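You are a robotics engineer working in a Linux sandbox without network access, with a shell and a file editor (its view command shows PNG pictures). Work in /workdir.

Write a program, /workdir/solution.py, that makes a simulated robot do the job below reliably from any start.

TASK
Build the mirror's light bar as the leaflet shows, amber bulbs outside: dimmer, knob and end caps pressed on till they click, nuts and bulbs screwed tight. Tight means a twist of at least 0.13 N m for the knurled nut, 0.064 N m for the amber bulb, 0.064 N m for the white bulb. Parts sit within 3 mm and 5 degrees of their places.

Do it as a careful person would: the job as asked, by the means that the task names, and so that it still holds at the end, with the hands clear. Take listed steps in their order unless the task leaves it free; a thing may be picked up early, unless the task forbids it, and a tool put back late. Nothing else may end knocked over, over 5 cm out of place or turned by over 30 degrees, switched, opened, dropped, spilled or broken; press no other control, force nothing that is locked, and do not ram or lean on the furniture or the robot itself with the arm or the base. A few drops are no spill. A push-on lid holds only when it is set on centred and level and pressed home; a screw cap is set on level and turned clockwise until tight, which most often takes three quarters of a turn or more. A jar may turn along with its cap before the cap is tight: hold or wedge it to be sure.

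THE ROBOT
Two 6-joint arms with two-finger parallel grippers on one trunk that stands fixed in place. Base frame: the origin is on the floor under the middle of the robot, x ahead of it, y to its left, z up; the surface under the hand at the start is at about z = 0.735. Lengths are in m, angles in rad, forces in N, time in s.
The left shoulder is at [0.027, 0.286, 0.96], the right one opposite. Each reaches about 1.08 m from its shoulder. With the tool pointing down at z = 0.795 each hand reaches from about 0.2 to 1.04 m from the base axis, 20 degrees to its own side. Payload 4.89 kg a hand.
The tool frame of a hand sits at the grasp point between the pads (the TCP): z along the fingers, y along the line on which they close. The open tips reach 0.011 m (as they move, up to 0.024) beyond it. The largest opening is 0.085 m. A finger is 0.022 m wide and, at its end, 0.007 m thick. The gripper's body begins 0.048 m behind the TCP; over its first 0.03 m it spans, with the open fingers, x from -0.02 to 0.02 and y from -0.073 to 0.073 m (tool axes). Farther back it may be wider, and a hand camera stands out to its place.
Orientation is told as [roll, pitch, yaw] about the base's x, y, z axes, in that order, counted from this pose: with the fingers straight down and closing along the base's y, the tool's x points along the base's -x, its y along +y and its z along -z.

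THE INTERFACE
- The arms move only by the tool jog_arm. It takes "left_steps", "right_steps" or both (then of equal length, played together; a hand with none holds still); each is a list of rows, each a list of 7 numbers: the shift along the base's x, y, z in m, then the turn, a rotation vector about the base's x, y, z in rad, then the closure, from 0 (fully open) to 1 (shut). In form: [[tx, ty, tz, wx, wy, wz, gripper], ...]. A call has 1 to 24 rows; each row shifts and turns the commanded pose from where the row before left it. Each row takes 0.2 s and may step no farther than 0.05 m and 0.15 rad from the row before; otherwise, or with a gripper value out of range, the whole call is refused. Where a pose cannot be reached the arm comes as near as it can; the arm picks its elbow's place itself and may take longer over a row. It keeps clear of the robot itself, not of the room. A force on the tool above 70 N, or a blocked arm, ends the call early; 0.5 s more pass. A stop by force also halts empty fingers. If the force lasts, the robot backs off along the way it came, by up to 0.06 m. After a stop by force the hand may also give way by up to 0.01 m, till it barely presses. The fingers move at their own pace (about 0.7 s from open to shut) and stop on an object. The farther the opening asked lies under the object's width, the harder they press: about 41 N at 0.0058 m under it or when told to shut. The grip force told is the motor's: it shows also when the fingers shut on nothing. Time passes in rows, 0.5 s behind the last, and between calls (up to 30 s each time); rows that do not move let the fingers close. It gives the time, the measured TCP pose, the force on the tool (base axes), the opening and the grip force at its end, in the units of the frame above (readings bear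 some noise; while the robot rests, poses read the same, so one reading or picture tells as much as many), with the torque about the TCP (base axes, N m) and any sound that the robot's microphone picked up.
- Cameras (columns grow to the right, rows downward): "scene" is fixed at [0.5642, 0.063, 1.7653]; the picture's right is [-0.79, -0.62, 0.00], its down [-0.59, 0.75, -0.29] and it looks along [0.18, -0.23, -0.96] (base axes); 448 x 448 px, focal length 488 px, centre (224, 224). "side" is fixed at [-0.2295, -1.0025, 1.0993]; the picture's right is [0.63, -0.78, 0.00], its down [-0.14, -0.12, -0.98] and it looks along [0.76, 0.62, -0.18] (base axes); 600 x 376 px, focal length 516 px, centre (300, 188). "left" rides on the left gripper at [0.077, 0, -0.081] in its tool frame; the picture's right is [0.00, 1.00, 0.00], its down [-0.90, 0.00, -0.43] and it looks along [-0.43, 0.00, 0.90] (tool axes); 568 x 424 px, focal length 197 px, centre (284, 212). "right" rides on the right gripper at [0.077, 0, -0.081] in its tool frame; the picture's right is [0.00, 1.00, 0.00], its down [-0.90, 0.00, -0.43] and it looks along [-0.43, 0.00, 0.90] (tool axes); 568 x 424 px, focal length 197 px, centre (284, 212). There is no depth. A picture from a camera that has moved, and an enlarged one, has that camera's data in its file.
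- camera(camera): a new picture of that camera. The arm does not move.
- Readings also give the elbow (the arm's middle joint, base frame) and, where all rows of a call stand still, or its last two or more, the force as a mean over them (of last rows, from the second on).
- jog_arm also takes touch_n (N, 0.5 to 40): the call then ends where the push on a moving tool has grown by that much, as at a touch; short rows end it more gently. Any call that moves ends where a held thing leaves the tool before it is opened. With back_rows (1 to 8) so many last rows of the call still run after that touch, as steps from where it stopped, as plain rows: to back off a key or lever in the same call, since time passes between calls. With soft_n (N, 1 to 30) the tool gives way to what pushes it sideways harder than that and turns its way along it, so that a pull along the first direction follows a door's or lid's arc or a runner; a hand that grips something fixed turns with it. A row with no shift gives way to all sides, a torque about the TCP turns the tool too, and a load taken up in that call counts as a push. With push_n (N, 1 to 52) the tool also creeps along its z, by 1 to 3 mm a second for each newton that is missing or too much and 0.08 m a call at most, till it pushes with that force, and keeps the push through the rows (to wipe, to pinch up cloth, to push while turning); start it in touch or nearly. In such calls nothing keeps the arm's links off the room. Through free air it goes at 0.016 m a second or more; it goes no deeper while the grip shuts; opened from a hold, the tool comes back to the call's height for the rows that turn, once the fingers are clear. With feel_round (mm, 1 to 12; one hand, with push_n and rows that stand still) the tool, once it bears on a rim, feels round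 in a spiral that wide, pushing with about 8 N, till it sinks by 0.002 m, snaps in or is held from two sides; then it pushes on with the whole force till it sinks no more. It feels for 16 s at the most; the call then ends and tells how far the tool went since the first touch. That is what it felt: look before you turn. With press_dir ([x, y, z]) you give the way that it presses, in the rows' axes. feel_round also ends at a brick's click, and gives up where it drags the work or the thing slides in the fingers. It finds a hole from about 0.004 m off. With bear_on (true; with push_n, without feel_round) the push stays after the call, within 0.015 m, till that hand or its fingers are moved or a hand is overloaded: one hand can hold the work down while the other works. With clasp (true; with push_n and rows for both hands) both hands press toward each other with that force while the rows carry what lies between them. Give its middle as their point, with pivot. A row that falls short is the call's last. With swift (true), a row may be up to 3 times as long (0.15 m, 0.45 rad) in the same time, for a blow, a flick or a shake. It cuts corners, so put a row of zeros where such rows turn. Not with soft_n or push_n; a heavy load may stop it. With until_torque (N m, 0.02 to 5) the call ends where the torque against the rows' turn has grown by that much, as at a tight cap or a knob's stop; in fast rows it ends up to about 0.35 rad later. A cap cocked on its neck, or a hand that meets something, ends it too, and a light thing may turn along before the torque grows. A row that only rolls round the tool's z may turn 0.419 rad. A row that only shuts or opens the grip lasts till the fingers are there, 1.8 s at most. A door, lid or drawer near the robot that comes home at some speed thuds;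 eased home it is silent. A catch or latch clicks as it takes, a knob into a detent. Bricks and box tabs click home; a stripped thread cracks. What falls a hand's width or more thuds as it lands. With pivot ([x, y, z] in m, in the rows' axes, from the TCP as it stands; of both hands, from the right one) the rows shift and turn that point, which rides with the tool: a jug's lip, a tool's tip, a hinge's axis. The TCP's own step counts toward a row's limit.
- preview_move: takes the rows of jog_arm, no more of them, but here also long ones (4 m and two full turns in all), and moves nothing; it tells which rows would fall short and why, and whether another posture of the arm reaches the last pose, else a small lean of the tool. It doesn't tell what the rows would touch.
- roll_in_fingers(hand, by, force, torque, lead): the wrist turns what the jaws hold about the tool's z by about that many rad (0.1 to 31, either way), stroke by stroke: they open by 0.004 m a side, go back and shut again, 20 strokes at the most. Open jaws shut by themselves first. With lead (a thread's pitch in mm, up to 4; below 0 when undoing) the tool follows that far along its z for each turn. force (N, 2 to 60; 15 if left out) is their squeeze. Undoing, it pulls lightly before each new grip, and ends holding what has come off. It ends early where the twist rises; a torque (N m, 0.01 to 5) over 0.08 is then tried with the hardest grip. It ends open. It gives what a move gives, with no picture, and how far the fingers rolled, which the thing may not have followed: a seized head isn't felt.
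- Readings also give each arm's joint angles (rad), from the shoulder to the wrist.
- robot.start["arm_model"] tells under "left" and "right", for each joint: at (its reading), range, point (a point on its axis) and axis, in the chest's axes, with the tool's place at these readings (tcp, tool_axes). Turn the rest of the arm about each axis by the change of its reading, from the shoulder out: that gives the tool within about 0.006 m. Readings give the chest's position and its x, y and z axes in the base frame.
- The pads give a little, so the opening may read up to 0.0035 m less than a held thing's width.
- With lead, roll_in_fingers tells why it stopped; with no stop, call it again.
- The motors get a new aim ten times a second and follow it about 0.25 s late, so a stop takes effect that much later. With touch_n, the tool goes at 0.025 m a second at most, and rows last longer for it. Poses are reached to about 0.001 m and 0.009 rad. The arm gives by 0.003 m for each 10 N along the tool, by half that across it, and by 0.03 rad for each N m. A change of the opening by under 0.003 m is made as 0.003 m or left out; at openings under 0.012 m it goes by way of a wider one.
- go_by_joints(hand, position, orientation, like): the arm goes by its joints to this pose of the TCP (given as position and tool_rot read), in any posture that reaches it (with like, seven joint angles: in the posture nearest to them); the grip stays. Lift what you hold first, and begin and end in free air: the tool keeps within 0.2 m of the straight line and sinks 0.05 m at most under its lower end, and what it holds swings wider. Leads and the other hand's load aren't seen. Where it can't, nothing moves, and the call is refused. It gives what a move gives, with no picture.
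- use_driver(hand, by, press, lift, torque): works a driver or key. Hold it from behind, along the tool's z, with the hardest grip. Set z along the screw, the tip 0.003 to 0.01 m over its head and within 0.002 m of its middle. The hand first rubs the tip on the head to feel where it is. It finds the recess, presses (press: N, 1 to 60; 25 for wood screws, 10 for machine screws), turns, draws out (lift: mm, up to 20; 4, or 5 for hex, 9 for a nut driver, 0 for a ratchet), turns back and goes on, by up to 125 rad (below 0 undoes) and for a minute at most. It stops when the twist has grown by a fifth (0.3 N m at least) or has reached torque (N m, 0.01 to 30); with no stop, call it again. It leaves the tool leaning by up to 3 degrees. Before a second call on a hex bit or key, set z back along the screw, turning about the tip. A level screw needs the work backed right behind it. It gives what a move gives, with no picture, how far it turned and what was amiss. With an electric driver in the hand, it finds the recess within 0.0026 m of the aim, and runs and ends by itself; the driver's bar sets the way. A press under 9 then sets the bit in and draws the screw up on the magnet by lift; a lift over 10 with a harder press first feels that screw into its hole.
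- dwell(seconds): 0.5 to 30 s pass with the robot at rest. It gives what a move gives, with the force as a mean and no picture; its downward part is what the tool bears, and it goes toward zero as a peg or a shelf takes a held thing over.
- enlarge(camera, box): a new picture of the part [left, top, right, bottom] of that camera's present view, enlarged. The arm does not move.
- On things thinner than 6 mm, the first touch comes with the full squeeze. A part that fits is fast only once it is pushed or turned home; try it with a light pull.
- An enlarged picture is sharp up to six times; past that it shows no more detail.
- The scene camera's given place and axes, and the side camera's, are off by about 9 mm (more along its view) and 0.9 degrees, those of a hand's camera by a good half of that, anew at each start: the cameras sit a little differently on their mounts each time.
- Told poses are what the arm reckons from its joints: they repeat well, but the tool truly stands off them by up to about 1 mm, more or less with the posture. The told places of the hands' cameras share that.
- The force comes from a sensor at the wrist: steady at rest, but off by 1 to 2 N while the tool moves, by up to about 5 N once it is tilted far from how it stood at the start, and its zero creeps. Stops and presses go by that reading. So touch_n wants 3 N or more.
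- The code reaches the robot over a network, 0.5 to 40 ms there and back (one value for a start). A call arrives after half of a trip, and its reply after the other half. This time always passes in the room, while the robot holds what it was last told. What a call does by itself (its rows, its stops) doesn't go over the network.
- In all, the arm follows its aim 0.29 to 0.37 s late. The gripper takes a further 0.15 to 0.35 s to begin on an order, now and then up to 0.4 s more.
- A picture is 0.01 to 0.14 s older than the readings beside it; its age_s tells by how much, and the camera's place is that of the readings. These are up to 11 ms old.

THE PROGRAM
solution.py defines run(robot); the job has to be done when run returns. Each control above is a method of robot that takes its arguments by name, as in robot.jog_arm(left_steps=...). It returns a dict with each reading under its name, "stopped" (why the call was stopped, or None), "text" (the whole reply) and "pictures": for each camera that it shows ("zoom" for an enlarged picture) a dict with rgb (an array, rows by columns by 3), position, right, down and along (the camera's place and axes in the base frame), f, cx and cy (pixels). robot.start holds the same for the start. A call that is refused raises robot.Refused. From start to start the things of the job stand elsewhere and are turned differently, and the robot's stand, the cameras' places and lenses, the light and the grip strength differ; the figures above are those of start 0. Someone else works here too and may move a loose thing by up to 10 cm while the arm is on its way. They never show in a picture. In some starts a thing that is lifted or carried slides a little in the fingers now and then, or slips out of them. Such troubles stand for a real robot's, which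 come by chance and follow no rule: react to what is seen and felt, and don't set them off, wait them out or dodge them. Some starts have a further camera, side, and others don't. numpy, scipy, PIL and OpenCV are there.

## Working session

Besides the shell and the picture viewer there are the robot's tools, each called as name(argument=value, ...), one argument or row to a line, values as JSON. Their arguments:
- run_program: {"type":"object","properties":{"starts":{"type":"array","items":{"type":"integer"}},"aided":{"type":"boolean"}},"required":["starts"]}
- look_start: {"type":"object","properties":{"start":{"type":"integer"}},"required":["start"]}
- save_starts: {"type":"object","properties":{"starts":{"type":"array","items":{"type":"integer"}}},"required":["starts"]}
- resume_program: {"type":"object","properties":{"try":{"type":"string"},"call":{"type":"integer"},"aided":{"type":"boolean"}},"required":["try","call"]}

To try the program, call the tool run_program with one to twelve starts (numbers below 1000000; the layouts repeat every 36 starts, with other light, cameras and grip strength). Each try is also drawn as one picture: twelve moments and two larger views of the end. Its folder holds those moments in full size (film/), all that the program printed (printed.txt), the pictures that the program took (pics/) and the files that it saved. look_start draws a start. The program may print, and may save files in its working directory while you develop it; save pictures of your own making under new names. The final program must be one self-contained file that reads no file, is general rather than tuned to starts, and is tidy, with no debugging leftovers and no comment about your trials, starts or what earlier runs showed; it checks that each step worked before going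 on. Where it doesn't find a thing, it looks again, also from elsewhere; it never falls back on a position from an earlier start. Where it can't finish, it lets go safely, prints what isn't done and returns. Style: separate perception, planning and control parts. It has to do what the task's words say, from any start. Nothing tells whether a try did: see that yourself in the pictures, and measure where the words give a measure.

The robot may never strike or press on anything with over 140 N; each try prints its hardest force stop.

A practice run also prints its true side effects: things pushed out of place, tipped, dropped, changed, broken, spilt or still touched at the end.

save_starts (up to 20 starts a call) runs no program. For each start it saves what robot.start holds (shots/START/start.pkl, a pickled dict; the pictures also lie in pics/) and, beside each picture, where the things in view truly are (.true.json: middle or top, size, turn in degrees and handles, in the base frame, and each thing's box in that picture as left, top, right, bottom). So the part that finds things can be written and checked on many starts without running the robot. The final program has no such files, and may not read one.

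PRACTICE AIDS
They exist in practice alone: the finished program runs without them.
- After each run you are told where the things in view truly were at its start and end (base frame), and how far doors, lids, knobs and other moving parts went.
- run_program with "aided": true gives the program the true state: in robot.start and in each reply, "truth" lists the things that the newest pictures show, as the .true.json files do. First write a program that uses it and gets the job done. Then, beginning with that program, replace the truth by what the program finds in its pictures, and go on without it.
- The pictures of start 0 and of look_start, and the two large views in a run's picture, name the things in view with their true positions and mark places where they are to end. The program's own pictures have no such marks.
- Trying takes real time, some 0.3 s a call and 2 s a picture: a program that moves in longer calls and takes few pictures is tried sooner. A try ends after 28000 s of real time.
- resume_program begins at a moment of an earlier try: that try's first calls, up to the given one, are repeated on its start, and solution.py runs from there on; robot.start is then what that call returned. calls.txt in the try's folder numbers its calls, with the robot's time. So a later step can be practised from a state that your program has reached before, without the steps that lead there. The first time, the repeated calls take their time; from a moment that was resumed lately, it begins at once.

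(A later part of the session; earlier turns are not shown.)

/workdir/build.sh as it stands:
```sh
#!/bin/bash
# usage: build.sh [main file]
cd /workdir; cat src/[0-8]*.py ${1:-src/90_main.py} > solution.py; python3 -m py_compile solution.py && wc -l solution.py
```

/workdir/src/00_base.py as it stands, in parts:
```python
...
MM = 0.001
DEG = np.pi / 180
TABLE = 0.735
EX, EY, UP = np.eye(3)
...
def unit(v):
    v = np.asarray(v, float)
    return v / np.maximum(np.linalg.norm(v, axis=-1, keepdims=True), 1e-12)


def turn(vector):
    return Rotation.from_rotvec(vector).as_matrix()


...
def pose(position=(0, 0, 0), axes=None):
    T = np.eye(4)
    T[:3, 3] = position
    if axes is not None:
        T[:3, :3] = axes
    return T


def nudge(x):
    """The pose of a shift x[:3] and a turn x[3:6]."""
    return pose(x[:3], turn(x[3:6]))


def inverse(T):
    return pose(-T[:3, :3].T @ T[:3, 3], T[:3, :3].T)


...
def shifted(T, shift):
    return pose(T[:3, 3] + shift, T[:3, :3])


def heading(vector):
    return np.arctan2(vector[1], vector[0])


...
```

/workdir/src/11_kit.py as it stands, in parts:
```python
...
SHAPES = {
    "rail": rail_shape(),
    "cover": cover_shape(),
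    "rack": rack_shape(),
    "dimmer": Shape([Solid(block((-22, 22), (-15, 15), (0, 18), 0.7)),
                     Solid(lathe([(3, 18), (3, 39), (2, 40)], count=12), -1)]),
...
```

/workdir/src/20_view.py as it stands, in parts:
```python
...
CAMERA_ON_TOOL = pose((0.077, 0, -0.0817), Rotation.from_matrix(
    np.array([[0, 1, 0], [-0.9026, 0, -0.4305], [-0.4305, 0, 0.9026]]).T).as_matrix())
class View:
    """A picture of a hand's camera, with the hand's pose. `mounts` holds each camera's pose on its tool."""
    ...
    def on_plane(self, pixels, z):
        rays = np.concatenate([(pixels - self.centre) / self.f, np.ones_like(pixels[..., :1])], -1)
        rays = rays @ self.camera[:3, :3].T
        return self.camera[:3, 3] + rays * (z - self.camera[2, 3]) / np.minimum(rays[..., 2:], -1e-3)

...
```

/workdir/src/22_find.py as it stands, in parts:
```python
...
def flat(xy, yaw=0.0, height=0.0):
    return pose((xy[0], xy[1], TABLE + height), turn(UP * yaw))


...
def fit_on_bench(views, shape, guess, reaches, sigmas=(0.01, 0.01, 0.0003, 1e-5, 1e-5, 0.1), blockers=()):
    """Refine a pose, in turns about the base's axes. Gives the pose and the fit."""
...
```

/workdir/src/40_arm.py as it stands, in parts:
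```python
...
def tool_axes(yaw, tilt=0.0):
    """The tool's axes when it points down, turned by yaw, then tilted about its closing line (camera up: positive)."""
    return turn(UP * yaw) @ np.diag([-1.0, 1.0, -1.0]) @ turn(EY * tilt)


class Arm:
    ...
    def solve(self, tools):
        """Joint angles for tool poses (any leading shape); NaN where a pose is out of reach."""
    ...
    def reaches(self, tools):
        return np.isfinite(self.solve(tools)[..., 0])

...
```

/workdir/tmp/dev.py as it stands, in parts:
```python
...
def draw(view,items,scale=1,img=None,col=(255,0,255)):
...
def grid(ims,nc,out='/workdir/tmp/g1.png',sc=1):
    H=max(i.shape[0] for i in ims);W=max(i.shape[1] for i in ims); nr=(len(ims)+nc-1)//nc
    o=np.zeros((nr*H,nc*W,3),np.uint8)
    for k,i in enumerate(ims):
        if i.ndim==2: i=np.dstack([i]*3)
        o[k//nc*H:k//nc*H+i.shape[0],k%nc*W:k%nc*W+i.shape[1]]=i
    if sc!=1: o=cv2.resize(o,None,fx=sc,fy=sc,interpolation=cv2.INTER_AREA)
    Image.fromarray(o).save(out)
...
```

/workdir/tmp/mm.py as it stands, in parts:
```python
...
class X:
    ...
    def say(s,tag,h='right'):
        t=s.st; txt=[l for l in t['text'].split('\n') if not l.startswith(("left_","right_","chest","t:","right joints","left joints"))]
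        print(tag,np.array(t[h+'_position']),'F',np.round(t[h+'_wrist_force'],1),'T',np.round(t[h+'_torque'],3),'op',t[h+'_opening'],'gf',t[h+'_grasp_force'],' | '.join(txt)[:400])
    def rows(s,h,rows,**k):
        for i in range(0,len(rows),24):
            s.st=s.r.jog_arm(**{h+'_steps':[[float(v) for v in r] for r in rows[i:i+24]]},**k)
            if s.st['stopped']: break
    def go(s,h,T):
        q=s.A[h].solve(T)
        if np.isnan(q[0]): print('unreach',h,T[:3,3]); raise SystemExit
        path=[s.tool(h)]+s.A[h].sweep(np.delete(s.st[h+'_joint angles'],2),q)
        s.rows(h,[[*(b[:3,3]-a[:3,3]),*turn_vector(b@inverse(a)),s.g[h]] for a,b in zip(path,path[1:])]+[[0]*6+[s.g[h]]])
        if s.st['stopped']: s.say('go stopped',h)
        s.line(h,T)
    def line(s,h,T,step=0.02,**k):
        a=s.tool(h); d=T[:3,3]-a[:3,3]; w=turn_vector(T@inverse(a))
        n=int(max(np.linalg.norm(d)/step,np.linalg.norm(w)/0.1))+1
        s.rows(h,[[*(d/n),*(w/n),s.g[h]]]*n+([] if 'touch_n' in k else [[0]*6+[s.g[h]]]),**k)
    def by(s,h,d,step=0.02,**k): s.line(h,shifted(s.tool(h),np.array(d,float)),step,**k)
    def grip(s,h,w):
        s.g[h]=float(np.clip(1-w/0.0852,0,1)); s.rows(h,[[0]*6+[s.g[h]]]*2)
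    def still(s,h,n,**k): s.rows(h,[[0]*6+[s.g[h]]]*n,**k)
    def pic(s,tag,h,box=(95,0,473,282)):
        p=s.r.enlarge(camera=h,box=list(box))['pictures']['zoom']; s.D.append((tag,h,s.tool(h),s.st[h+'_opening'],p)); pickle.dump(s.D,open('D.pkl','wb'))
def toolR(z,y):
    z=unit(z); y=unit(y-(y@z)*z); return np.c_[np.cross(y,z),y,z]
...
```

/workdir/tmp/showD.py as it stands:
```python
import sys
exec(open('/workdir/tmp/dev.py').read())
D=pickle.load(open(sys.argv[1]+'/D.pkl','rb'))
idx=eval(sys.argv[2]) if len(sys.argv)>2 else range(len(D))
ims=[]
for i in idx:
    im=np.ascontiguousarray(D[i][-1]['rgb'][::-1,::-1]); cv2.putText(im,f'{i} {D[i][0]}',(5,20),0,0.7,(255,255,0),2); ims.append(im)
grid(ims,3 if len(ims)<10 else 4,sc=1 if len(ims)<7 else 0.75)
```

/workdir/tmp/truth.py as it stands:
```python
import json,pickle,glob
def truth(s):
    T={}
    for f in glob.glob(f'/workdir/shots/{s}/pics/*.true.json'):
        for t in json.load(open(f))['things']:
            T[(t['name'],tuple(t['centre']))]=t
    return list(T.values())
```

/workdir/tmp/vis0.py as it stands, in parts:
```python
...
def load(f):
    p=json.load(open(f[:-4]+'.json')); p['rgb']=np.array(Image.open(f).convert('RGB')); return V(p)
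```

resume_program(
  try="012_start0",
  call=165,
  aided=true,
)

```text
start 0: the program ran to its end; ended at 713 s after 117 calls; force stops 0; side effects: none; picture: runs/013_start0/film.png
truly, at the start (base frame, m): lamp rail middle [0.805, -0.26, 0.77], turned -90.0 degrees; steel cover middle [0.92, -0.298, 0.748], turned -92.0 degrees; brass rosette middle [0.637, -0.137, 0.74], turned 7.0 degrees; lamp sleeve middle [0.703, -0.561, 0.746], turned 63.0 degrees; brass rosette middle [0.721, -0.115, 0.74], turned 136.0 degrees; lamp sleeve middle [0.765, -0.55, 0.746], turned -93.0 degrees; brass rosette middle [0.618, -0.379, 0.74], turned -166.0 degrees; lamp sleeve middle [0.898, -0.526, 0.746], turned -148.0 degrees; brass rosette middle [0.7, -0.306, 0.74], turned 88.0 degrees; lamp sleeve middle [0.971, -0.539, 0.746], turned 34.0 degrees; dimmer module middle [0.653, -0.228, 0.75], turned 168.0 degrees; knurled nut middle [0.732, -0.502, 0.743], turned 33.0 degrees; end cap middle [0.656, -0.049, 0.743], turned 87.0 degrees; knurled nut middle [0.666, -0.484, 0.743], turned 22.0 degrees; end cap middle [0.61, -0.458, 0.743], turned -178.0 degrees; dimmer knob middle [0.698, -0.427, 0.743], turned 48.0 degrees
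truly, at the end (base frame, m): lamp rail middle [0.802, -0.256, 0.77], turned -90.0 degrees; steel cover middle [0.803, -0.256, 0.763], turned -90.0 degrees; brass rosette middle [0.637, -0.137, 0.74], turned 7.0 degrees; lamp sleeve middle [0.802, -0.304, 0.797], turned 62.0 degrees; brass rosette middle [0.721, -0.115, 0.74], turned 136.0 degrees; lamp sleeve middle [0.765, -0.55, 0.746], turned -93.0 degrees; brass rosette middle [0.618, -0.379, 0.74], turned -166.0 degrees; lamp sleeve middle [0.898, -0.526, 0.746], turned -148.0 degrees; brass rosette middle [0.803, -0.303, 0.781], turned 87.0 degrees; lamp sleeve middle [0.971, -0.539, 0.746], turned 34.0 degrees; knurled nut middle [0.802, -0.351, 0.784], turned 10.0 degrees; end cap middle [0.656, -0.049, 0.743], turned 87.0 degrees; knurled nut middle [0.803, -0.161, 0.784], turned -4.0 degrees; end cap middle [0.807, -0.453, 0.775], turned -90.0 degrees; dimmer knob middle [0.803, -0.256, 0.787], turned 46.0 degrees; amber bulb middle [0.809, 0.113, 0.752], turned 16.0 degrees
.      0.9   ]
 [ 0.6018 -0.      0.7986 -0.346 ]
 [ 0.7986  0.     -0.6018  0.7631]
 [ 0.      0.      0.      1.    ]]
set [ 0.9003 -0.3469  0.763 ] F [-1.2 -1.5  3.3] T [-0.16 -0.11 -0.16] op 0.058 gf 39.8 stopped in row 8 (right hand): the force on the tool changed by as much as was asked; the commanded pose now lies on the row's line, as far along as the tool got
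[[ 1.     -0.0017  0.      0.8998]
 [ 0.0017  1.     -0.     -0.3315]
 [-0.      0.      1.      0.735 ]
 [ 0.      0.      0.      1.    ]] 0.5844155844155844
grip [ 0.8996 -0.3323  0.7659] F [-0.4 -0.1  0.2] T [-0.02 -0.04  0.03] op 0.058 gf 40.1 
touch [ 0.807  -0.4536  0.8067] F [ 0.  -0.3  1.6] T [0.04 0.   0.03] op 0.058 gf 40.2 stopped in row 13 (right hand): the force on the tool changed by as much as was asked; the commanded pose now lies on the row's line, as far along as the tool got
T [ 0.8073 -0.4533  0.7811]
push 6 [ 0.8072 -0.4536  0.8068] F [-1.9  0.   6.2] T [ 0.04 -0.12  0.05] op 0.058 gf 40.1 
push 10 [ 0.8074 -0.4536  0.8067] F [-2.1  0.2  9.7] T [ 0.06 -0.05  0.06] op 0.058 gf 40.4 
push 15 [ 0.8079 -0.4536  0.7946] F [-3.4  0.  16.6] T [0.16 0.54 0.05] op 0.058 gf 40.3 
push 20 [ 0.808  -0.4536  0.7945] F [-3.6  0.1 19.7] T [0.2  0.72 0.03] op 0.058 gf 40.3 
push 25 [ 0.8081 -0.4537  0.7944] F [-2.3  1.2 23.8] T [0.31 0.8  0.01] op 0.058 gf 40.5 
push 30 [ 0.8083 -0.4538  0.7942] F [-2.6  1.6 29.5] T [0.33 1.   0.  ] op 0.058 gf 40.2 
rail [ 0.8028 -0.256   0.7351] 89.76 1.0 17
grip [ 0.7001 -0.3065  0.7587] F [-0.4  0.   0.2] T [-0.02 -0.07  0.03] op 0.0461 gf 39.8 
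touch [ 0.8024 -0.3033  0.7999] F [-0.1  0.   1.2] T [-0.05 -0.04  0.02] op 0.0461 gf 39.9 stopped in row 13 (right hand): the force on the tool changed by as much as was asked; the commanded pose now lies on the row's line, as far along as the tool got
T [ 0.8027 -0.3035  0.7996]
push [ 0.8024 -0.3033  0.7999] F [-1.  -0.5  4.9] T [0.   0.01 0.02] op 0.0461 gf 40.2 
rail [ 0.8021 -0.2559  0.7351] 89.96 0.69 43
grip [ 0.7031 -0.5609  0.7631] F [-0.3  0.4 -0.2] T [-0.06 -0.05  0.04] op 0.0348 gf 39.8 
touch [ 0.8019 -0.3035  0.8148] F [0.2 0.1 0.5] T [-0.01  0.    0.03] op 0.0348 gf 39.7 stopped in row 13 (right hand): the force on the tool changed by as much as was asked; the commanded pose now lies on the row's line, as far along as the tool got
T [ 0.802  -0.3034  0.8141]
push [ 0.802  -0.3035  0.8147] F [-0.9  0.1  6.2] T [-0.06  0.1   0.03] op 0.0348 gf 40.3 
rail [ 0.802  -0.2559  0.7351] 90.09 0.68 39
```

```bash
cd /workdir && head -24 runs/013_start0/printed.txt; python3 tmp/showD.py runs/013_start0 "[1,2,3,4,5,6,7,8,-3,-2,-1,-4]"; tail -3 runs/013_start0/calls.txt; grep roll runs/013_start0/calls.txt
```

```text
roll [ 0.8041 -0.1607  0.8042] F [-0.1 -0.3  0.2] T [ 0.02 -0.04  0.01] op 0.0275 gf 0.1 fingers rolled: 18.483 | strokes: 8 | stopped: the twist at the wrist rose to the torque asked for
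rail [ 0.8052 -0.2559  0.7351] 90.61 0.91 60
[[ 0.0287 -0.     -0.9996  0.6245]
 [-0.9996  0.     -0.0287 -0.4573]
 [ 0.      1.     -0.      0.7435]
 [ 0.      0.      0.      1.    ]] 0.7073170731707317
G [ 0.5964 -0.4582  0.7595]
down [ 0.5964 -0.458   0.7592] F [-0.8 -0.2  1. ] T [ 0.05 -0.01  0.03] op 0.076 gf 0.1 
grip [ 0.5963 -0.458   0.7593] F [-0.7 -0.1  1.2] T [ 0.03 -0.01  0.01] op 0.058 gf 40.1 
[[ 0.      1.      0.      0.9   ]
 [ 0.6018 -0.      0.7986 -0.346 ]
 [ 0.7986  0.     -0.6018  0.7631]
 [ 0.      0.      0.      1.    ]]
set [ 0.9003 -0.3469  0.763 ] F [-1.2 -1.5  3.3] T [-0.16 -0.11 -0.16] op 0.058 gf 39.8 stopped in row 8 (right hand): the force on the tool changed by as much as was asked; the commanded pose now lies on the row's line, as far along as the tool got
[[ 1.     -0.0017  0.      0.8998]
 [ 0.0017  1.     -0.     -0.3315]
 [-0.      0.      1.      0.735 ]
 [ 0.      0.      0.      1.    ]] 0.5844155844155844
grip [ 0.8996 -0.3323  0.7659] F [-0.4 -0.1  0.2] T [-0.02 -0.04  0.03] op 0.058 gf 40.1 
touch [ 0.807  -0.4536  0.8067] F [ 0.  -0.3  1.6] T [0.04 0.   0.03] op 0.058 gf 40.2 stopped in row 13 (right hand): the force on the tool changed by as much as was asked; the commanded pose now lies on the row's line, as far along as the tool got
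T [ 0.8073 -0.4533  0.7811]
push 6 [ 0.8072 -0.4536  0.8068] F [-1.9  0.   6.2] T [ 0.04 -0.12  0.05] op 0.058 gf 40.1 
push 10 [ 0.8074 -0.4536  0.8067] F [-2.1  0.2  9.7] T [ 0.06 -0.05  0.06] op 0.058 gf 40.4 
push 15 [ 0.8079 -0.4536  0.7946] F [-3.4  0.  16.6] T [0.16 0.54 0.05] op 0.058 gf 40.3 
280 712.1 s jog_arm
281 713.2 s jog_arm
282 713.2 s enlarge
102 183.8 s roll_in_fingers
104 236.7 s roll_in_fingers
106 288.9 s roll_in_fingers
107 306.1 s roll_in_fingers
126 402.8 s roll_in_fingers
171 548.9 s roll_in_fingers
```

View /workdir/tmp/g1.png

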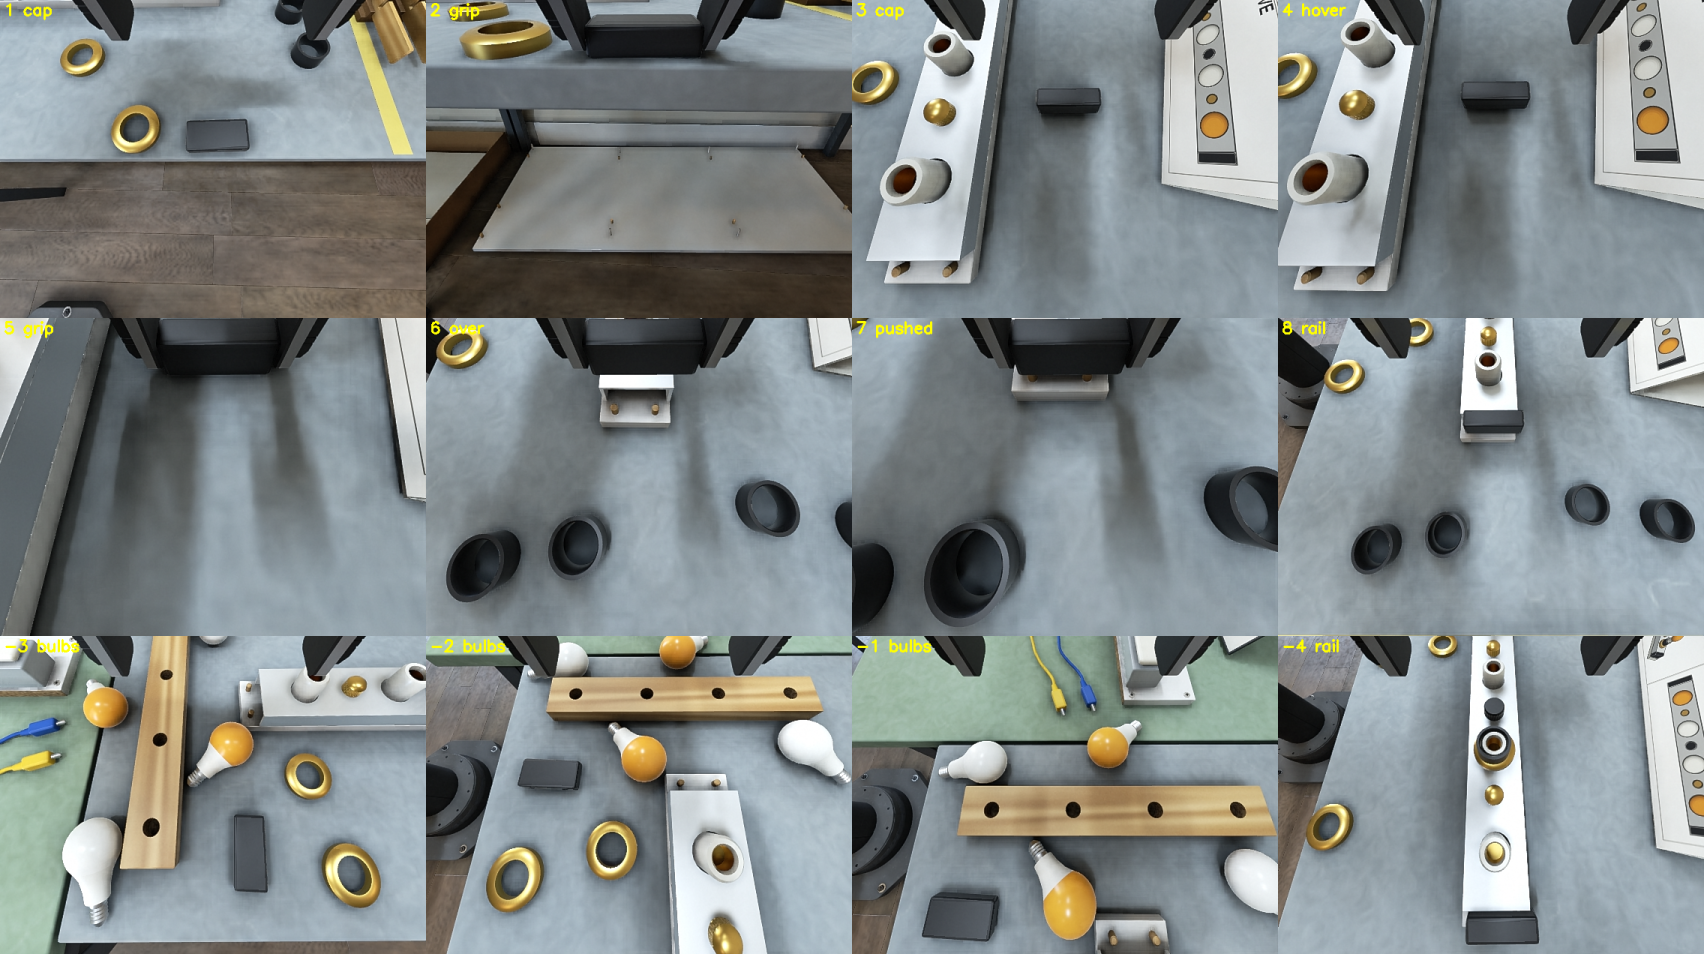

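```bash
cd /workdir && cat > tmp/b1.py <<'EOF'
exec(open('/workdir/tmp/dev.py').read())
D=pickle.load(open('runs/013_start0/D.pkl','rb'))
M0={'right':CAMERA_ON_TOOL@nudge(np.array([2.1,3.6,7.3,4.7,4.3,3.9])*1e-3)}
V=[View(d[4],'right',d[2],d[3],M0) for d in D[-3:]]
g=V[1].on_plane(np.array([567-(643-426)/.75,423-(759-636)/.75]),TABLE+0.022); t=V[1].on_plane(np.array([567-(612-426)/.75,423-(726-636)/.75]),TABLE+0.005)
u=unit(g-t); y=unit(np.cross(UP,u)); B=pose(g,np.c_[np.cross(y,u),y,u])
B,fit=fit_on_bench(V,SHAPES['amber bulb'],B,(5,3,2,1,1),(0.005,0.005,0.002,0.05,0.05,0.1)); print(repr(B),fit.support)
grid([draw(v,[(SHAPES['amber bulb'],B)],col=(255,0,0)) for v in V],3)
EOF
python3 tmp/b1.py
```

```text
array([[ 0.1928,  0.7531,  0.629 ,  0.7505],
       [-0.2215,  0.6579, -0.7198, -0.0343],
       [-0.9559, -0.0006,  0.2937,  0.7559],
       [ 0.    ,  0.    ,  0.    ,  1.    ]]) 0.8063380281690141
```

```bash
cd /workdir && cat > tmp/m5.py <<'EOF'
def run(robot):
    x=X(robot); h='right'
    R=flat((0.802,-0.2559),90.09*DEG); yaw=heading(R[:,0])
    u=unit([0.629,-0.7198,0.2937]); g=np.array([0.7505,-0.0343,0.7562]); s=unit(u*(1,1,0)); l=np.cross(UP,s)
    B=pose(g,np.c_[np.cross(l,u),l,u])
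    a=36*DEG
    z=-np.cos(a)*UP-np.sin(a)*s; Rt=toolR(z,l)
    if Rt[2,0]>0: Rt=toolR(z,-l)
    if not x.A[h].reaches(pose(g,Rt)): Rt=Rt@turn(UP*np.pi); print('flipped')
    G=pose(g-z*0.009,Rt); print(G)
    x.grip(h,0.058); x.go(h,shifted(G,UP*0.1)); x.line(h,G,touch_n=6); x.say('down'); x.grip(h,0.042); x.say('grip'); x.grip(h,0.036); x.say('grip'); x.pic('grip',h); x.pic('grip',h,(142,0,426,212))
    x.by(h,(0,0,0.16)); x.say('up'); x.pic('up',h)
    best=None
    for w in np.arange(0,6.28,0.1):
        T=R@pose((-47.5*MM,0,0.070+0.060),turn(UP*w))@inverse(B)@G
        q=x.A[h].solve(T)
        if np.isfinite(q[0]) and abs(T[1,2])<0.05 and T[0,2]>0: best=T
    T=best; print(T)
    x.go(h,shifted(T,UP*0.04)); x.still(h,2); x.pic('over',h)
    x.line(h,shifted(T,UP*0.004)); x.pic('near',h); x.line(h,shifted(T,-UP*0.025),step=0.002,touch_n=4); x.say('touch'); x.pic('touch',h)
    x.still(h,6,push_n=5,press_dir=[0,0,-1]); x.say('push')
    x.grip(h,0.06); x.say('open'); x.pic('open',h); x.by(h,-T[:3,2]*0.06); x.pic('off',h)
    x.go(h,R@pose((-47.5*MM,0.05,0.2),tool_axes(-np.pi/2))); x.still(h,2); x.pic('stand',h)
    x.go(h,R@pose((-47.5*MM,0.0,0.2),tool_axes(0))); x.still(h,2); x.pic('stand',h)
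EOF
cat tmp/xlib.py tmp/m5.py > tmp/mm.py; ./build.sh tmp/mm.py
```

```text
700 solution.py
```

resume_program(
  try="013_start0",
  call=281,
  aided=true,
)

```text
start 0: the program crashed; ended at 729 s after 10 calls; force stops 0; side effects: globe bulb is still touched; picture: runs/014_start0/film.png
truly, at the start (base frame, m): lamp rail middle [0.805, -0.26, 0.77], turned -90.0 degrees; steel cover middle [0.92, -0.298, 0.748], turned -92.0 degrees; brass rosette middle [0.637, -0.137, 0.74], turned 7.0 degrees; lamp sleeve middle [0.703, -0.561, 0.746], turned 63.0 degrees; brass rosette middle [0.721, -0.115, 0.74], turned 136.0 degrees; lamp sleeve middle [0.765, -0.55, 0.746], turned -93.0 degrees; brass rosette middle [0.618, -0.379, 0.74], turned -166.0 degrees; lamp sleeve middle [0.898, -0.526, 0.746], turned -148.0 degrees; brass rosette middle [0.7, -0.306, 0.74], turned 88.0 degrees; lamp sleeve middle [0.971, -0.539, 0.746], turned 34.0 degrees; dimmer module middle [0.653, -0.228, 0.75], turned 168.0 degrees; knurled nut middle [0.732, -0.502, 0.743], turned 33.0 degrees; end cap middle [0.656, -0.049, 0.743], turned 87.0 degrees; knurled nut middle [0.666, -0.484, 0.743], turned 22.0 degrees; end cap middle [0.61, -0.458, 0.743], turned -178.0 degrees; dimmer knob middle [0.698, -0.427, 0.743], turned 48.0 degrees
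truly, at the end (base frame, m): lamp rail middle [0.802, -0.256, 0.77], turned -90.0 degrees; steel cover middle [0.803, -0.256, 0.763], turned -90.0 degrees; brass rosette middle [0.637, -0.137, 0.74], turned 7.0 degrees; lamp sleeve middle [0.802, -0.304, 0.797], turned 62.0 degrees; brass rosette middle [0.721, -0.115, 0.74], turned 136.0 degrees; lamp sleeve middle [0.765, -0.55, 0.746], turned -93.0 degrees; brass rosette middle [0.618, -0.379, 0.74], turned -166.0 degrees; lamp sleeve middle [0.898, -0.526, 0.746], turned -148.0 degrees; brass rosette middle [0.803, -0.303, 0.781], turned 87.0 degrees; lamp sleeve middle [0.971, -0.539, 0.746], turned 34.0 degrees; knurled nut middle [0.802, -0.351, 0.784], turned 10.0 degrees; end cap middle [0.656, -0.049, 0.743], turned 87.0 degrees; knurled nut middle [0.803, -0.161, 0.784], turned -4.0 degrees; end cap middle [0.807, -0.453, 0.775], turned -90.0 degrees; dimmer knob middle [0.803, -0.256, 0.787], turned 46.0 degrees; amber bulb middle [0.809, 0.113, 0.752], turned 16.0 degrees
[[ 0.5323 -0.753  -0.3868  0.754 ]
 [-0.6092 -0.658   0.4426 -0.0383]
 [-0.5878 -0.     -0.809   0.7635]
 [ 0.      0.      0.      1.    ]]
down [ 0.7547 -0.038   0.7644] F [-0.6 -1.1  0.7] T [ 0.02 -0.07 -0.05] op 0.0585 gf 0.1 
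grip [ 0.7547 -0.038   0.7645] F [-0.5 -1.   1.3] T [-0.04 -0.1  -0.04] op 0.044 gf 17.4 
grip [ 0.7547 -0.038   0.7645] F [-0.9 -1.   1. ] T [-0.01 -0.12 -0.06] op 0.044 gf 38.7 
up [ 0.7548 -0.0383  0.9241] F [-0.7 -1.4 -0.4] T [ 0.1  -0.02 -0.12] op 0.044 gf 39.0 
None
Traceback (most recent call last):
  File "solution.py", line 695, in run
    x.go(h,shifted(T,UP*0.04)); x.still(h,2); x.pic('over',h)
           ~~~~~~~^^^^^^^^^^^
  File "solution.py", line 60, in shifted
    return pose(T[:3, 3] + shift, T[:3, :3])
                ~^^^^^^^
TypeError: 'NoneType' object is not subscriptable
```

```bash
cd /workdir && sed -i 's/abs(T\[1,2\])<0.05 and T\[0,2\]>0/abs(T[0,2]-0.3)<0.05/' tmp/m5.py; cat tmp/xlib.py tmp/m5.py > tmp/mm.py; ./build.sh tmp/mm.py
```

```text
700 solution.py
```

resume_program(
  try="013_start0",
  call=281,
  aided=true,
)

```text
start 0: the program ran to its end; ended at 761 s after 32 calls; force stops 0; side effects: none; picture: runs/015_start0/film.png
truly, at the start (base frame, m): lamp rail middle [0.805, -0.26, 0.77], turned -90.0 degrees; steel cover middle [0.92, -0.298, 0.748], turned -92.0 degrees; brass rosette middle [0.637, -0.137, 0.74], turned 7.0 degrees; lamp sleeve middle [0.703, -0.561, 0.746], turned 63.0 degrees; brass rosette middle [0.721, -0.115, 0.74], turned 136.0 degrees; lamp sleeve middle [0.765, -0.55, 0.746], turned -93.0 degrees; brass rosette middle [0.618, -0.379, 0.74], turned -166.0 degrees; lamp sleeve middle [0.898, -0.526, 0.746], turned -148.0 degrees; brass rosette middle [0.7, -0.306, 0.74], turned 88.0 degrees; lamp sleeve middle [0.971, -0.539, 0.746], turned 34.0 degrees; dimmer module middle [0.653, -0.228, 0.75], turned 168.0 degrees; knurled nut middle [0.732, -0.502, 0.743], turned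 33.0 degrees; end cap middle [0.656, -0.049, 0.743], turned 87.0 degrees; knurled nut middle [0.666, -0.484, 0.743], turned 22.0 degrees; end cap middle [0.61, -0.458, 0.743], turned -178.0 degrees; dimmer knob middle [0.698, -0.427, 0.743], turned 48.0 degrees
truly, at the end (base frame, m): lamp rail middle [0.802, -0.256, 0.77], turned -90.0 degrees; steel cover middle [0.803, -0.256, 0.763], turned -90.0 degrees; brass rosette middle [0.637, -0.137, 0.74], turned 7.0 degrees; lamp sleeve middle [0.802, -0.304, 0.797], turned 62.0 degrees; brass rosette middle [0.721, -0.115, 0.74], turned 136.0 degrees; lamp sleeve middle [0.765, -0.55, 0.746], turned -93.0 degrees; brass rosette middle [0.618, -0.379, 0.74], turned -166.0 degrees; lamp sleeve middle [0.898, -0.526, 0.746], turned -148.0 degrees; brass rosette middle [0.803, -0.303, 0.781], turned 87.0 degrees; lamp sleeve middle [0.971, -0.539, 0.746], turned 34.0 degrees; knurled nut middle [0.802, -0.351, 0.784], turned 10.0 degrees; end cap middle [0.656, -0.049, 0.743], turned 87.0 degrees; knurled nut middle [0.803, -0.161, 0.784], turned -4.0 degrees; end cap middle [0.807, -0.453, 0.775], turned -90.0 degrees; dimmer knob middle [0.803, -0.256, 0.787], turned 46.0 degrees; amber bulb middle [0.809, 0.113, 0.752], turned 16.0 degrees
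[[ 0.5323 -0.753  -0.3868  0.754 ]
 [-0.6092 -0.658   0.4426 -0.0383]
 [-0.5878 -0.     -0.809   0.7635]
 [ 0.      0.      0.      1.    ]]
down [ 0.7535 -0.0386  0.7638] F [-0.7 -1.2  0.9] T [ 0.02 -0.07 -0.07] op 0.0585 gf 0.1 
grip [ 0.7535 -0.0387  0.7638] F [-0.9 -0.8  1.2] T [-0.04 -0.12 -0.06] op 0.044 gf 17.2 
grip [ 0.7536 -0.0387  0.7639] F [-1.  -1.2  1.3] T [ 0.01 -0.13 -0.11] op 0.044 gf 38.6 
up [ 0.7533 -0.0383  0.924 ] F [-1.2 -1.1 -0.1] T [ 0.07 -0.11 -0.13] op 0.044 gf 38.9 
[[ 0.3703  0.8862  0.2783  0.7996]
 [ 0.7085 -0.4632  0.5324 -0.3082]
 [ 0.6007  0.     -0.7995  0.8722]
 [ 0.      0.      0.      1.    ]]
touch [ 0.7998 -0.308   0.8513] F [ 0.4 -0.6  2.4] T [-0.02  0.06  0.05] op 0.044 gf 38.9 stopped in row 15 (right hand): the force on the tool changed by as much as was asked; the commanded pose now lies on the row's line, as far along as the tool got
push [ 0.8    -0.3079  0.8514] F [-0.3 -0.6  4.2] T [0.03 0.   0.02] op 0.044 gf 39.2 
open [ 0.7998 -0.3079  0.8495] F [-0.1 -0.9  1.8] T [-0.04  0.06  0.02] op 0.0604 gf 0.0
```

```bash
cd /workdir && python3 tmp/showD.py runs/015_start0; tail -3 runs/015_start0/calls.txt
```

```text
311 759.6 s jog_arm
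312 760.7 s jog_arm
313 760.7 s enlarge
```

View /workdir/tmp/g1.png

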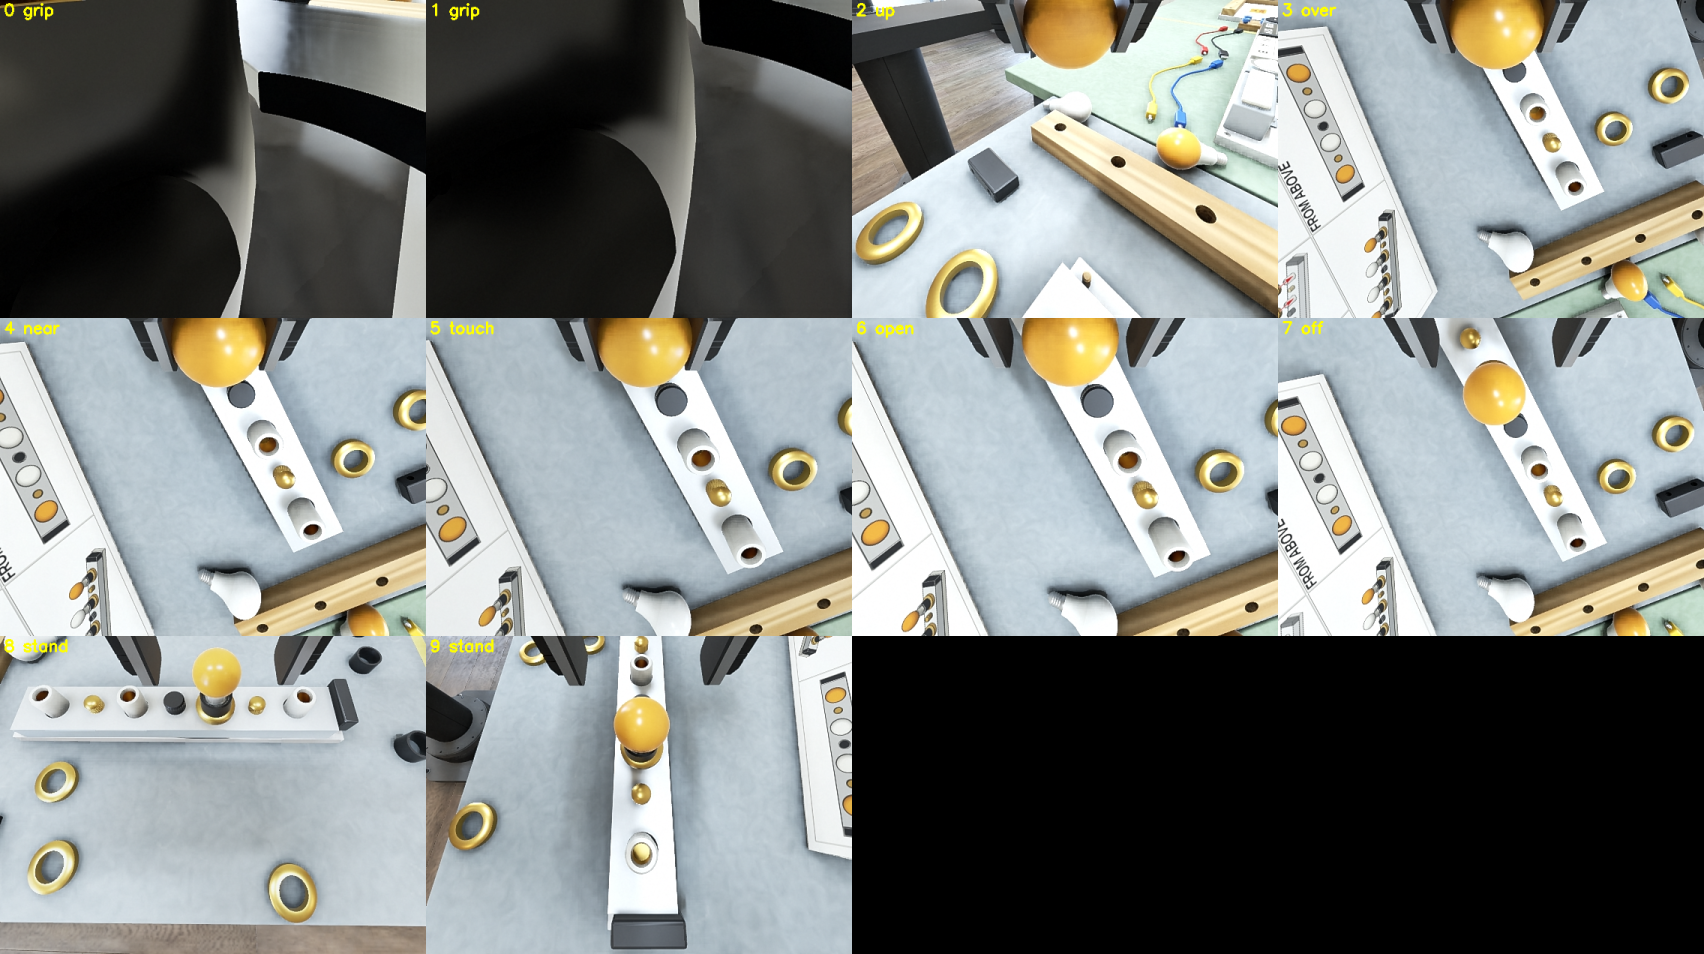

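```bash
cd /workdir && cat > tmp/m6.py <<'EOF'
def run(robot):
    x=X(robot); h='right'
    R=flat((0.802,-0.2559),90.09*DEG); yaw=heading(R[:,0])
    def look():
        x.go(h,R@pose((-47.5*MM,0.0,0.2),tool_axes(0))); x.still(h,2); x.pic('stand',h); d=x.D[-1]; v=View(d[4],h,d[2],d[3],M0)
        x.go(h,pose((0.80,-0.45,0.9),turn(EX*0.9)@tool_axes(np.pi/2))); x.still(h,2); x.pic('stand',h); d=x.D[-1]; v2=View(d[4],h,d[2],d[3],M0)
        x.go(h,pose((0.83,-0.3,0.93),tool_axes(0,-0.4))); x.still(h,2); x.pic('stand',h); d=x.D[-1]; v3=View(d[4],h,d[2],d[3],M0)
        B,fit=fit_on_bench([v,v2,v3],SHAPES['amber bulb'],R@pose((-47.5*MM,0,0.107)),(5,3,2,1,1),(0.003,0.003,0.005,0.03,0.03,1e-5)); print(inverse(R)@B,fit.support)
    look()
    T=R@pose((-47.5*MM,0,0.109+0.009),tool_axes(0))
    x.grip(h,0.058); x.go(h,shifted(T,UP*0.09)); x.line(h,T)
    for i in range(8):
        x.st=robot.roll_in_fingers(hand=h,by=3,force=15,torque=0.1,lead=2.8); x.say('roll')
        if x.st['stopped']: break
    x.grip(h,0.06); x.by(h,(0,0,0.1)); x.grip(h,0.0852)
    look()
EOF
cat tmp/xlib.py tmp/m6.py > tmp/mm.py; ./build.sh tmp/mm.py
```

```text
692 solution.py
```

resume_program(
  try="015_start0",
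  call=312,
  aided=true,
)

```text
start 0: the program ran to its end; ended at 981 s after 40 calls; force stops 0; side effects: none; picture: runs/016_start0/film.png
truly, at the start (base frame, m): lamp rail middle [0.805, -0.26, 0.77], turned -90.0 degrees; steel cover middle [0.92, -0.298, 0.748], turned -92.0 degrees; brass rosette middle [0.637, -0.137, 0.74], turned 7.0 degrees; lamp sleeve middle [0.703, -0.561, 0.746], turned 63.0 degrees; brass rosette middle [0.721, -0.115, 0.74], turned 136.0 degrees; lamp sleeve middle [0.765, -0.55, 0.746], turned -93.0 degrees; brass rosette middle [0.618, -0.379, 0.74], turned -166.0 degrees; lamp sleeve middle [0.898, -0.526, 0.746], turned -148.0 degrees; brass rosette middle [0.7, -0.306, 0.74], turned 88.0 degrees; lamp sleeve middle [0.971, -0.539, 0.746], turned 34.0 degrees; dimmer module middle [0.653, -0.228, 0.75], turned 168.0 degrees; knurled nut middle [0.732, -0.502, 0.743], turned 33.0 degrees; end cap middle [0.656, -0.049, 0.743], turned 87.0 degrees; knurled nut middle [0.666, -0.484, 0.743], turned 22.0 degrees; end cap middle [0.61, -0.458, 0.743], turned -178.0 degrees; dimmer knob middle [0.698, -0.427, 0.743], turned 48.0 degrees
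truly, at the end (base frame, m): lamp rail middle [0.802, -0.256, 0.77], turned -90.0 degrees; steel cover middle [0.803, -0.256, 0.763], turned -90.0 degrees; brass rosette middle [0.637, -0.137, 0.74], turned 7.0 degrees; lamp sleeve middle [0.802, -0.304, 0.797], turned 62.0 degrees; brass rosette middle [0.721, -0.115, 0.74], turned 136.0 degrees; lamp sleeve middle [0.765, -0.55, 0.746], turned -93.0 degrees; brass rosette middle [0.618, -0.379, 0.74], turned -166.0 degrees; lamp sleeve middle [0.898, -0.526, 0.746], turned -148.0 degrees; brass rosette middle [0.803, -0.303, 0.781], turned 87.0 degrees; lamp sleeve middle [0.971, -0.539, 0.746], turned 34.0 degrees; knurled nut middle [0.802, -0.351, 0.784], turned 10.0 degrees; end cap middle [0.656, -0.049, 0.743], turned 87.0 degrees; knurled nut middle [0.803, -0.161, 0.784], turned -4.0 degrees; end cap middle [0.807, -0.453, 0.775], turned -90.0 degrees; dimmer knob middle [0.803, -0.256, 0.787], turned 46.0 degrees; amber bulb middle [0.809, 0.113, 0.752], turned 16.0 degrees
[[ 1.     -0.     -0.0066 -0.0483]
 [-0.      1.     -0.0055 -0.0004]
 [ 0.0066  0.0055  1.      0.1089]
 [ 0.      0.      0.      1.    ]] 0.7192307692307692
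roll [ 0.8024 -0.303   0.8526] F [0.3 0.3 0.2] T [-0.04  0.04  0.03] op 0.0639 gf 0.1 fingers rolled: 3.002 | strokes: 2
roll [ 0.8025 -0.3038  0.8525] F [-0.2  0.   0.3] T [-0.01 -0.02  0.04] op 0.0636 gf 0.1 fingers rolled: 3.002 | strokes: 2
roll [ 0.8025 -0.3037  0.8527] F [-0.5  0.   0.1] T [-0.03 -0.07  0.01] op 0.0636 gf 0.0 fingers rolled: 3.002 | strokes: 3
roll [ 0.8032 -0.3035  0.8541] F [-0.3  0.5 -0.3] T [-0.1  -0.06  0.02] op 0.0636 gf 0.0 fingers rolled: 3.002 | strokes: 3
roll [ 0.8034 -0.3026  0.8548] F [-0.5 -0.4 -0.2] T [ 0.02 -0.07  0.03] op 0.0639 gf 0.1 fingers rolled: 3.002 | strokes: 3
roll [ 0.803  -0.3031  0.856 ] F [-0.3  0.7 -0.1] T [-0.11 -0.04  0.02] op 0.0639 gf 0.0 fingers rolled: 3.002 | strokes: 3
roll [ 0.8029 -0.3026  0.857 ] F [-0.5 -0.2  0.2] T [ 0.03 -0.08  0.04] op 0.0639 gf 0.0 fingers rolled: 3.002 | strokes: 3
roll [ 0.8024 -0.3026  0.8569] F [-0.5  0.   0. ] T [-0.02 -0.07  0.03] op 0.0636 gf 0.0 fingers rolled: 3.002 | strokes: 2
[[ 1.     -0.     -0.0076 -0.048 ]
 [-0.      1.     -0.0092 -0.0011]
 [ 0.0076  0.0092  0.9999  0.1089]
 [ 0.      0.      0.      1.    ]] 0.7159090909090909
```

```bash
cd /workdir && python3 tmp/showD.py runs/016_start0; tail -3 runs/016_start0/calls.txt
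```

```text
350 980.0 s jog_arm
351 981.0 s jog_arm
352 981.0 s enlarge
```

View /workdir/tmp/g1.png

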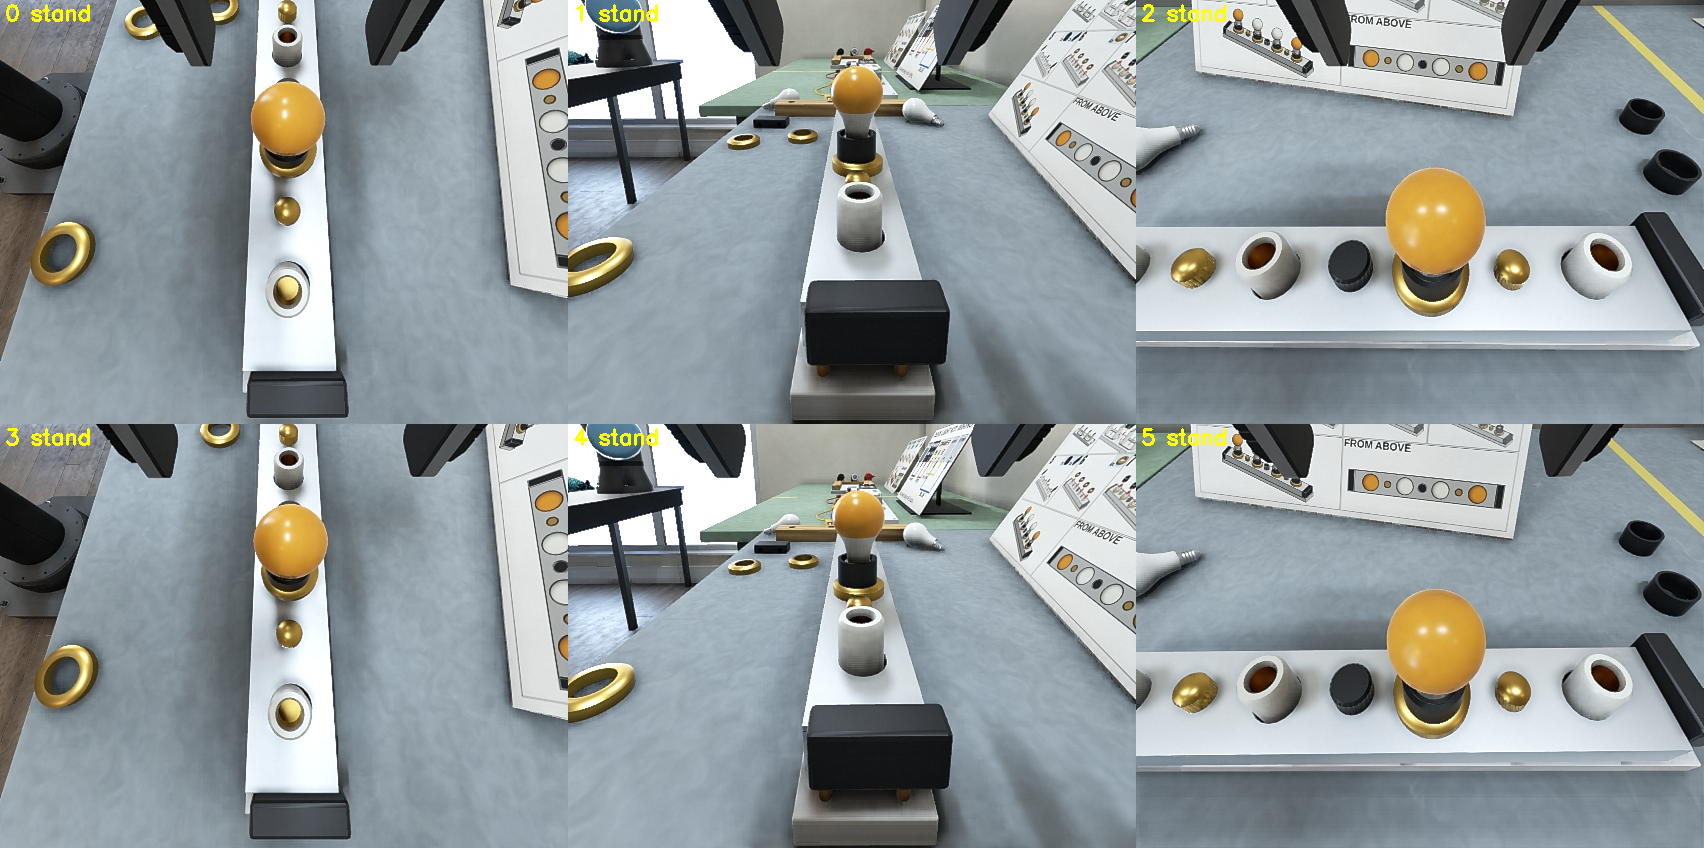

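```bash
cd /workdir && cat > tmp/m7.py <<'EOF'
def run(robot):
    x=X(robot); h='right'
    R=flat((0.802,-0.2559),90.09*DEG); yaw=heading(R[:,0])
    T=R@pose((-47.5*MM,0,0.109+0.009),tool_axes(0))
    x.grip(h,0.058); x.go(h,shifted(T,UP*0.09)); x.line(h,T); x.grip(h,0.036); x.say('grip')
    x.still(h,6,push_n=8); x.say('push')
    for i in range(2):
        x.rows(h,[[0,0,0,0,0,-0.14,x.g[h]]]*12,push_n=8,until_torque=0.1); x.say('turn')
    x.by(h,(0,0,0.003),touch_n=5); x.say('pull');x.by(h,(0,0,0.003),touch_n=5); x.say('pull')
    x.by(h,(0,0,0.05),touch_n=5); x.say('pull')
    if x.st['stopped']: return
    T=R@pose((-142.5*MM,0,0.109+0.009),tool_axes(0))
    x.go(h,shifted(T,UP*0.05)); x.line(h,shifted(T,UP*0.025)); x.line(h,shifted(T,-UP*0.01),step=0.002,touch_n=4); x.say('touch'); print(T[:3,3])
    for i in range(8):
        x.st=robot.roll_in_fingers(hand=h,by=3,force=15,torque=0.1,lead=2.8); x.say('roll')
        if x.st['stopped']: break
    x.grip(h,0.06); x.by(h,(0,0,0.1)); x.grip(h,0.0852)
    x.go(h,pose((0.83,-0.38,0.93),tool_axes(0,-0.4))); x.still(h,2); x.pic('stand',h)
    x.go(h,pose((0.80,-0.5,0.9),turn(EX*0.9)@tool_axes(np.pi/2))); x.still(h,2); x.pic('stand',h)
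    B,fit=fit_on_bench([View(d[4],h,d[2],d[3],M0) for d in x.D],SHAPES['amber bulb'],R@pose((-142.5*MM,0,0.107)),(5,3,2,1,1),(0.003,0.003,0.005,0.03,0.03,1e-5)); print(inverse(R)@B,fit.support)
EOF
cat tmp/xlib.py tmp/m7.py > tmp/mm.py; ./build.sh tmp/mm.py
```

```text
696 solution.py
```

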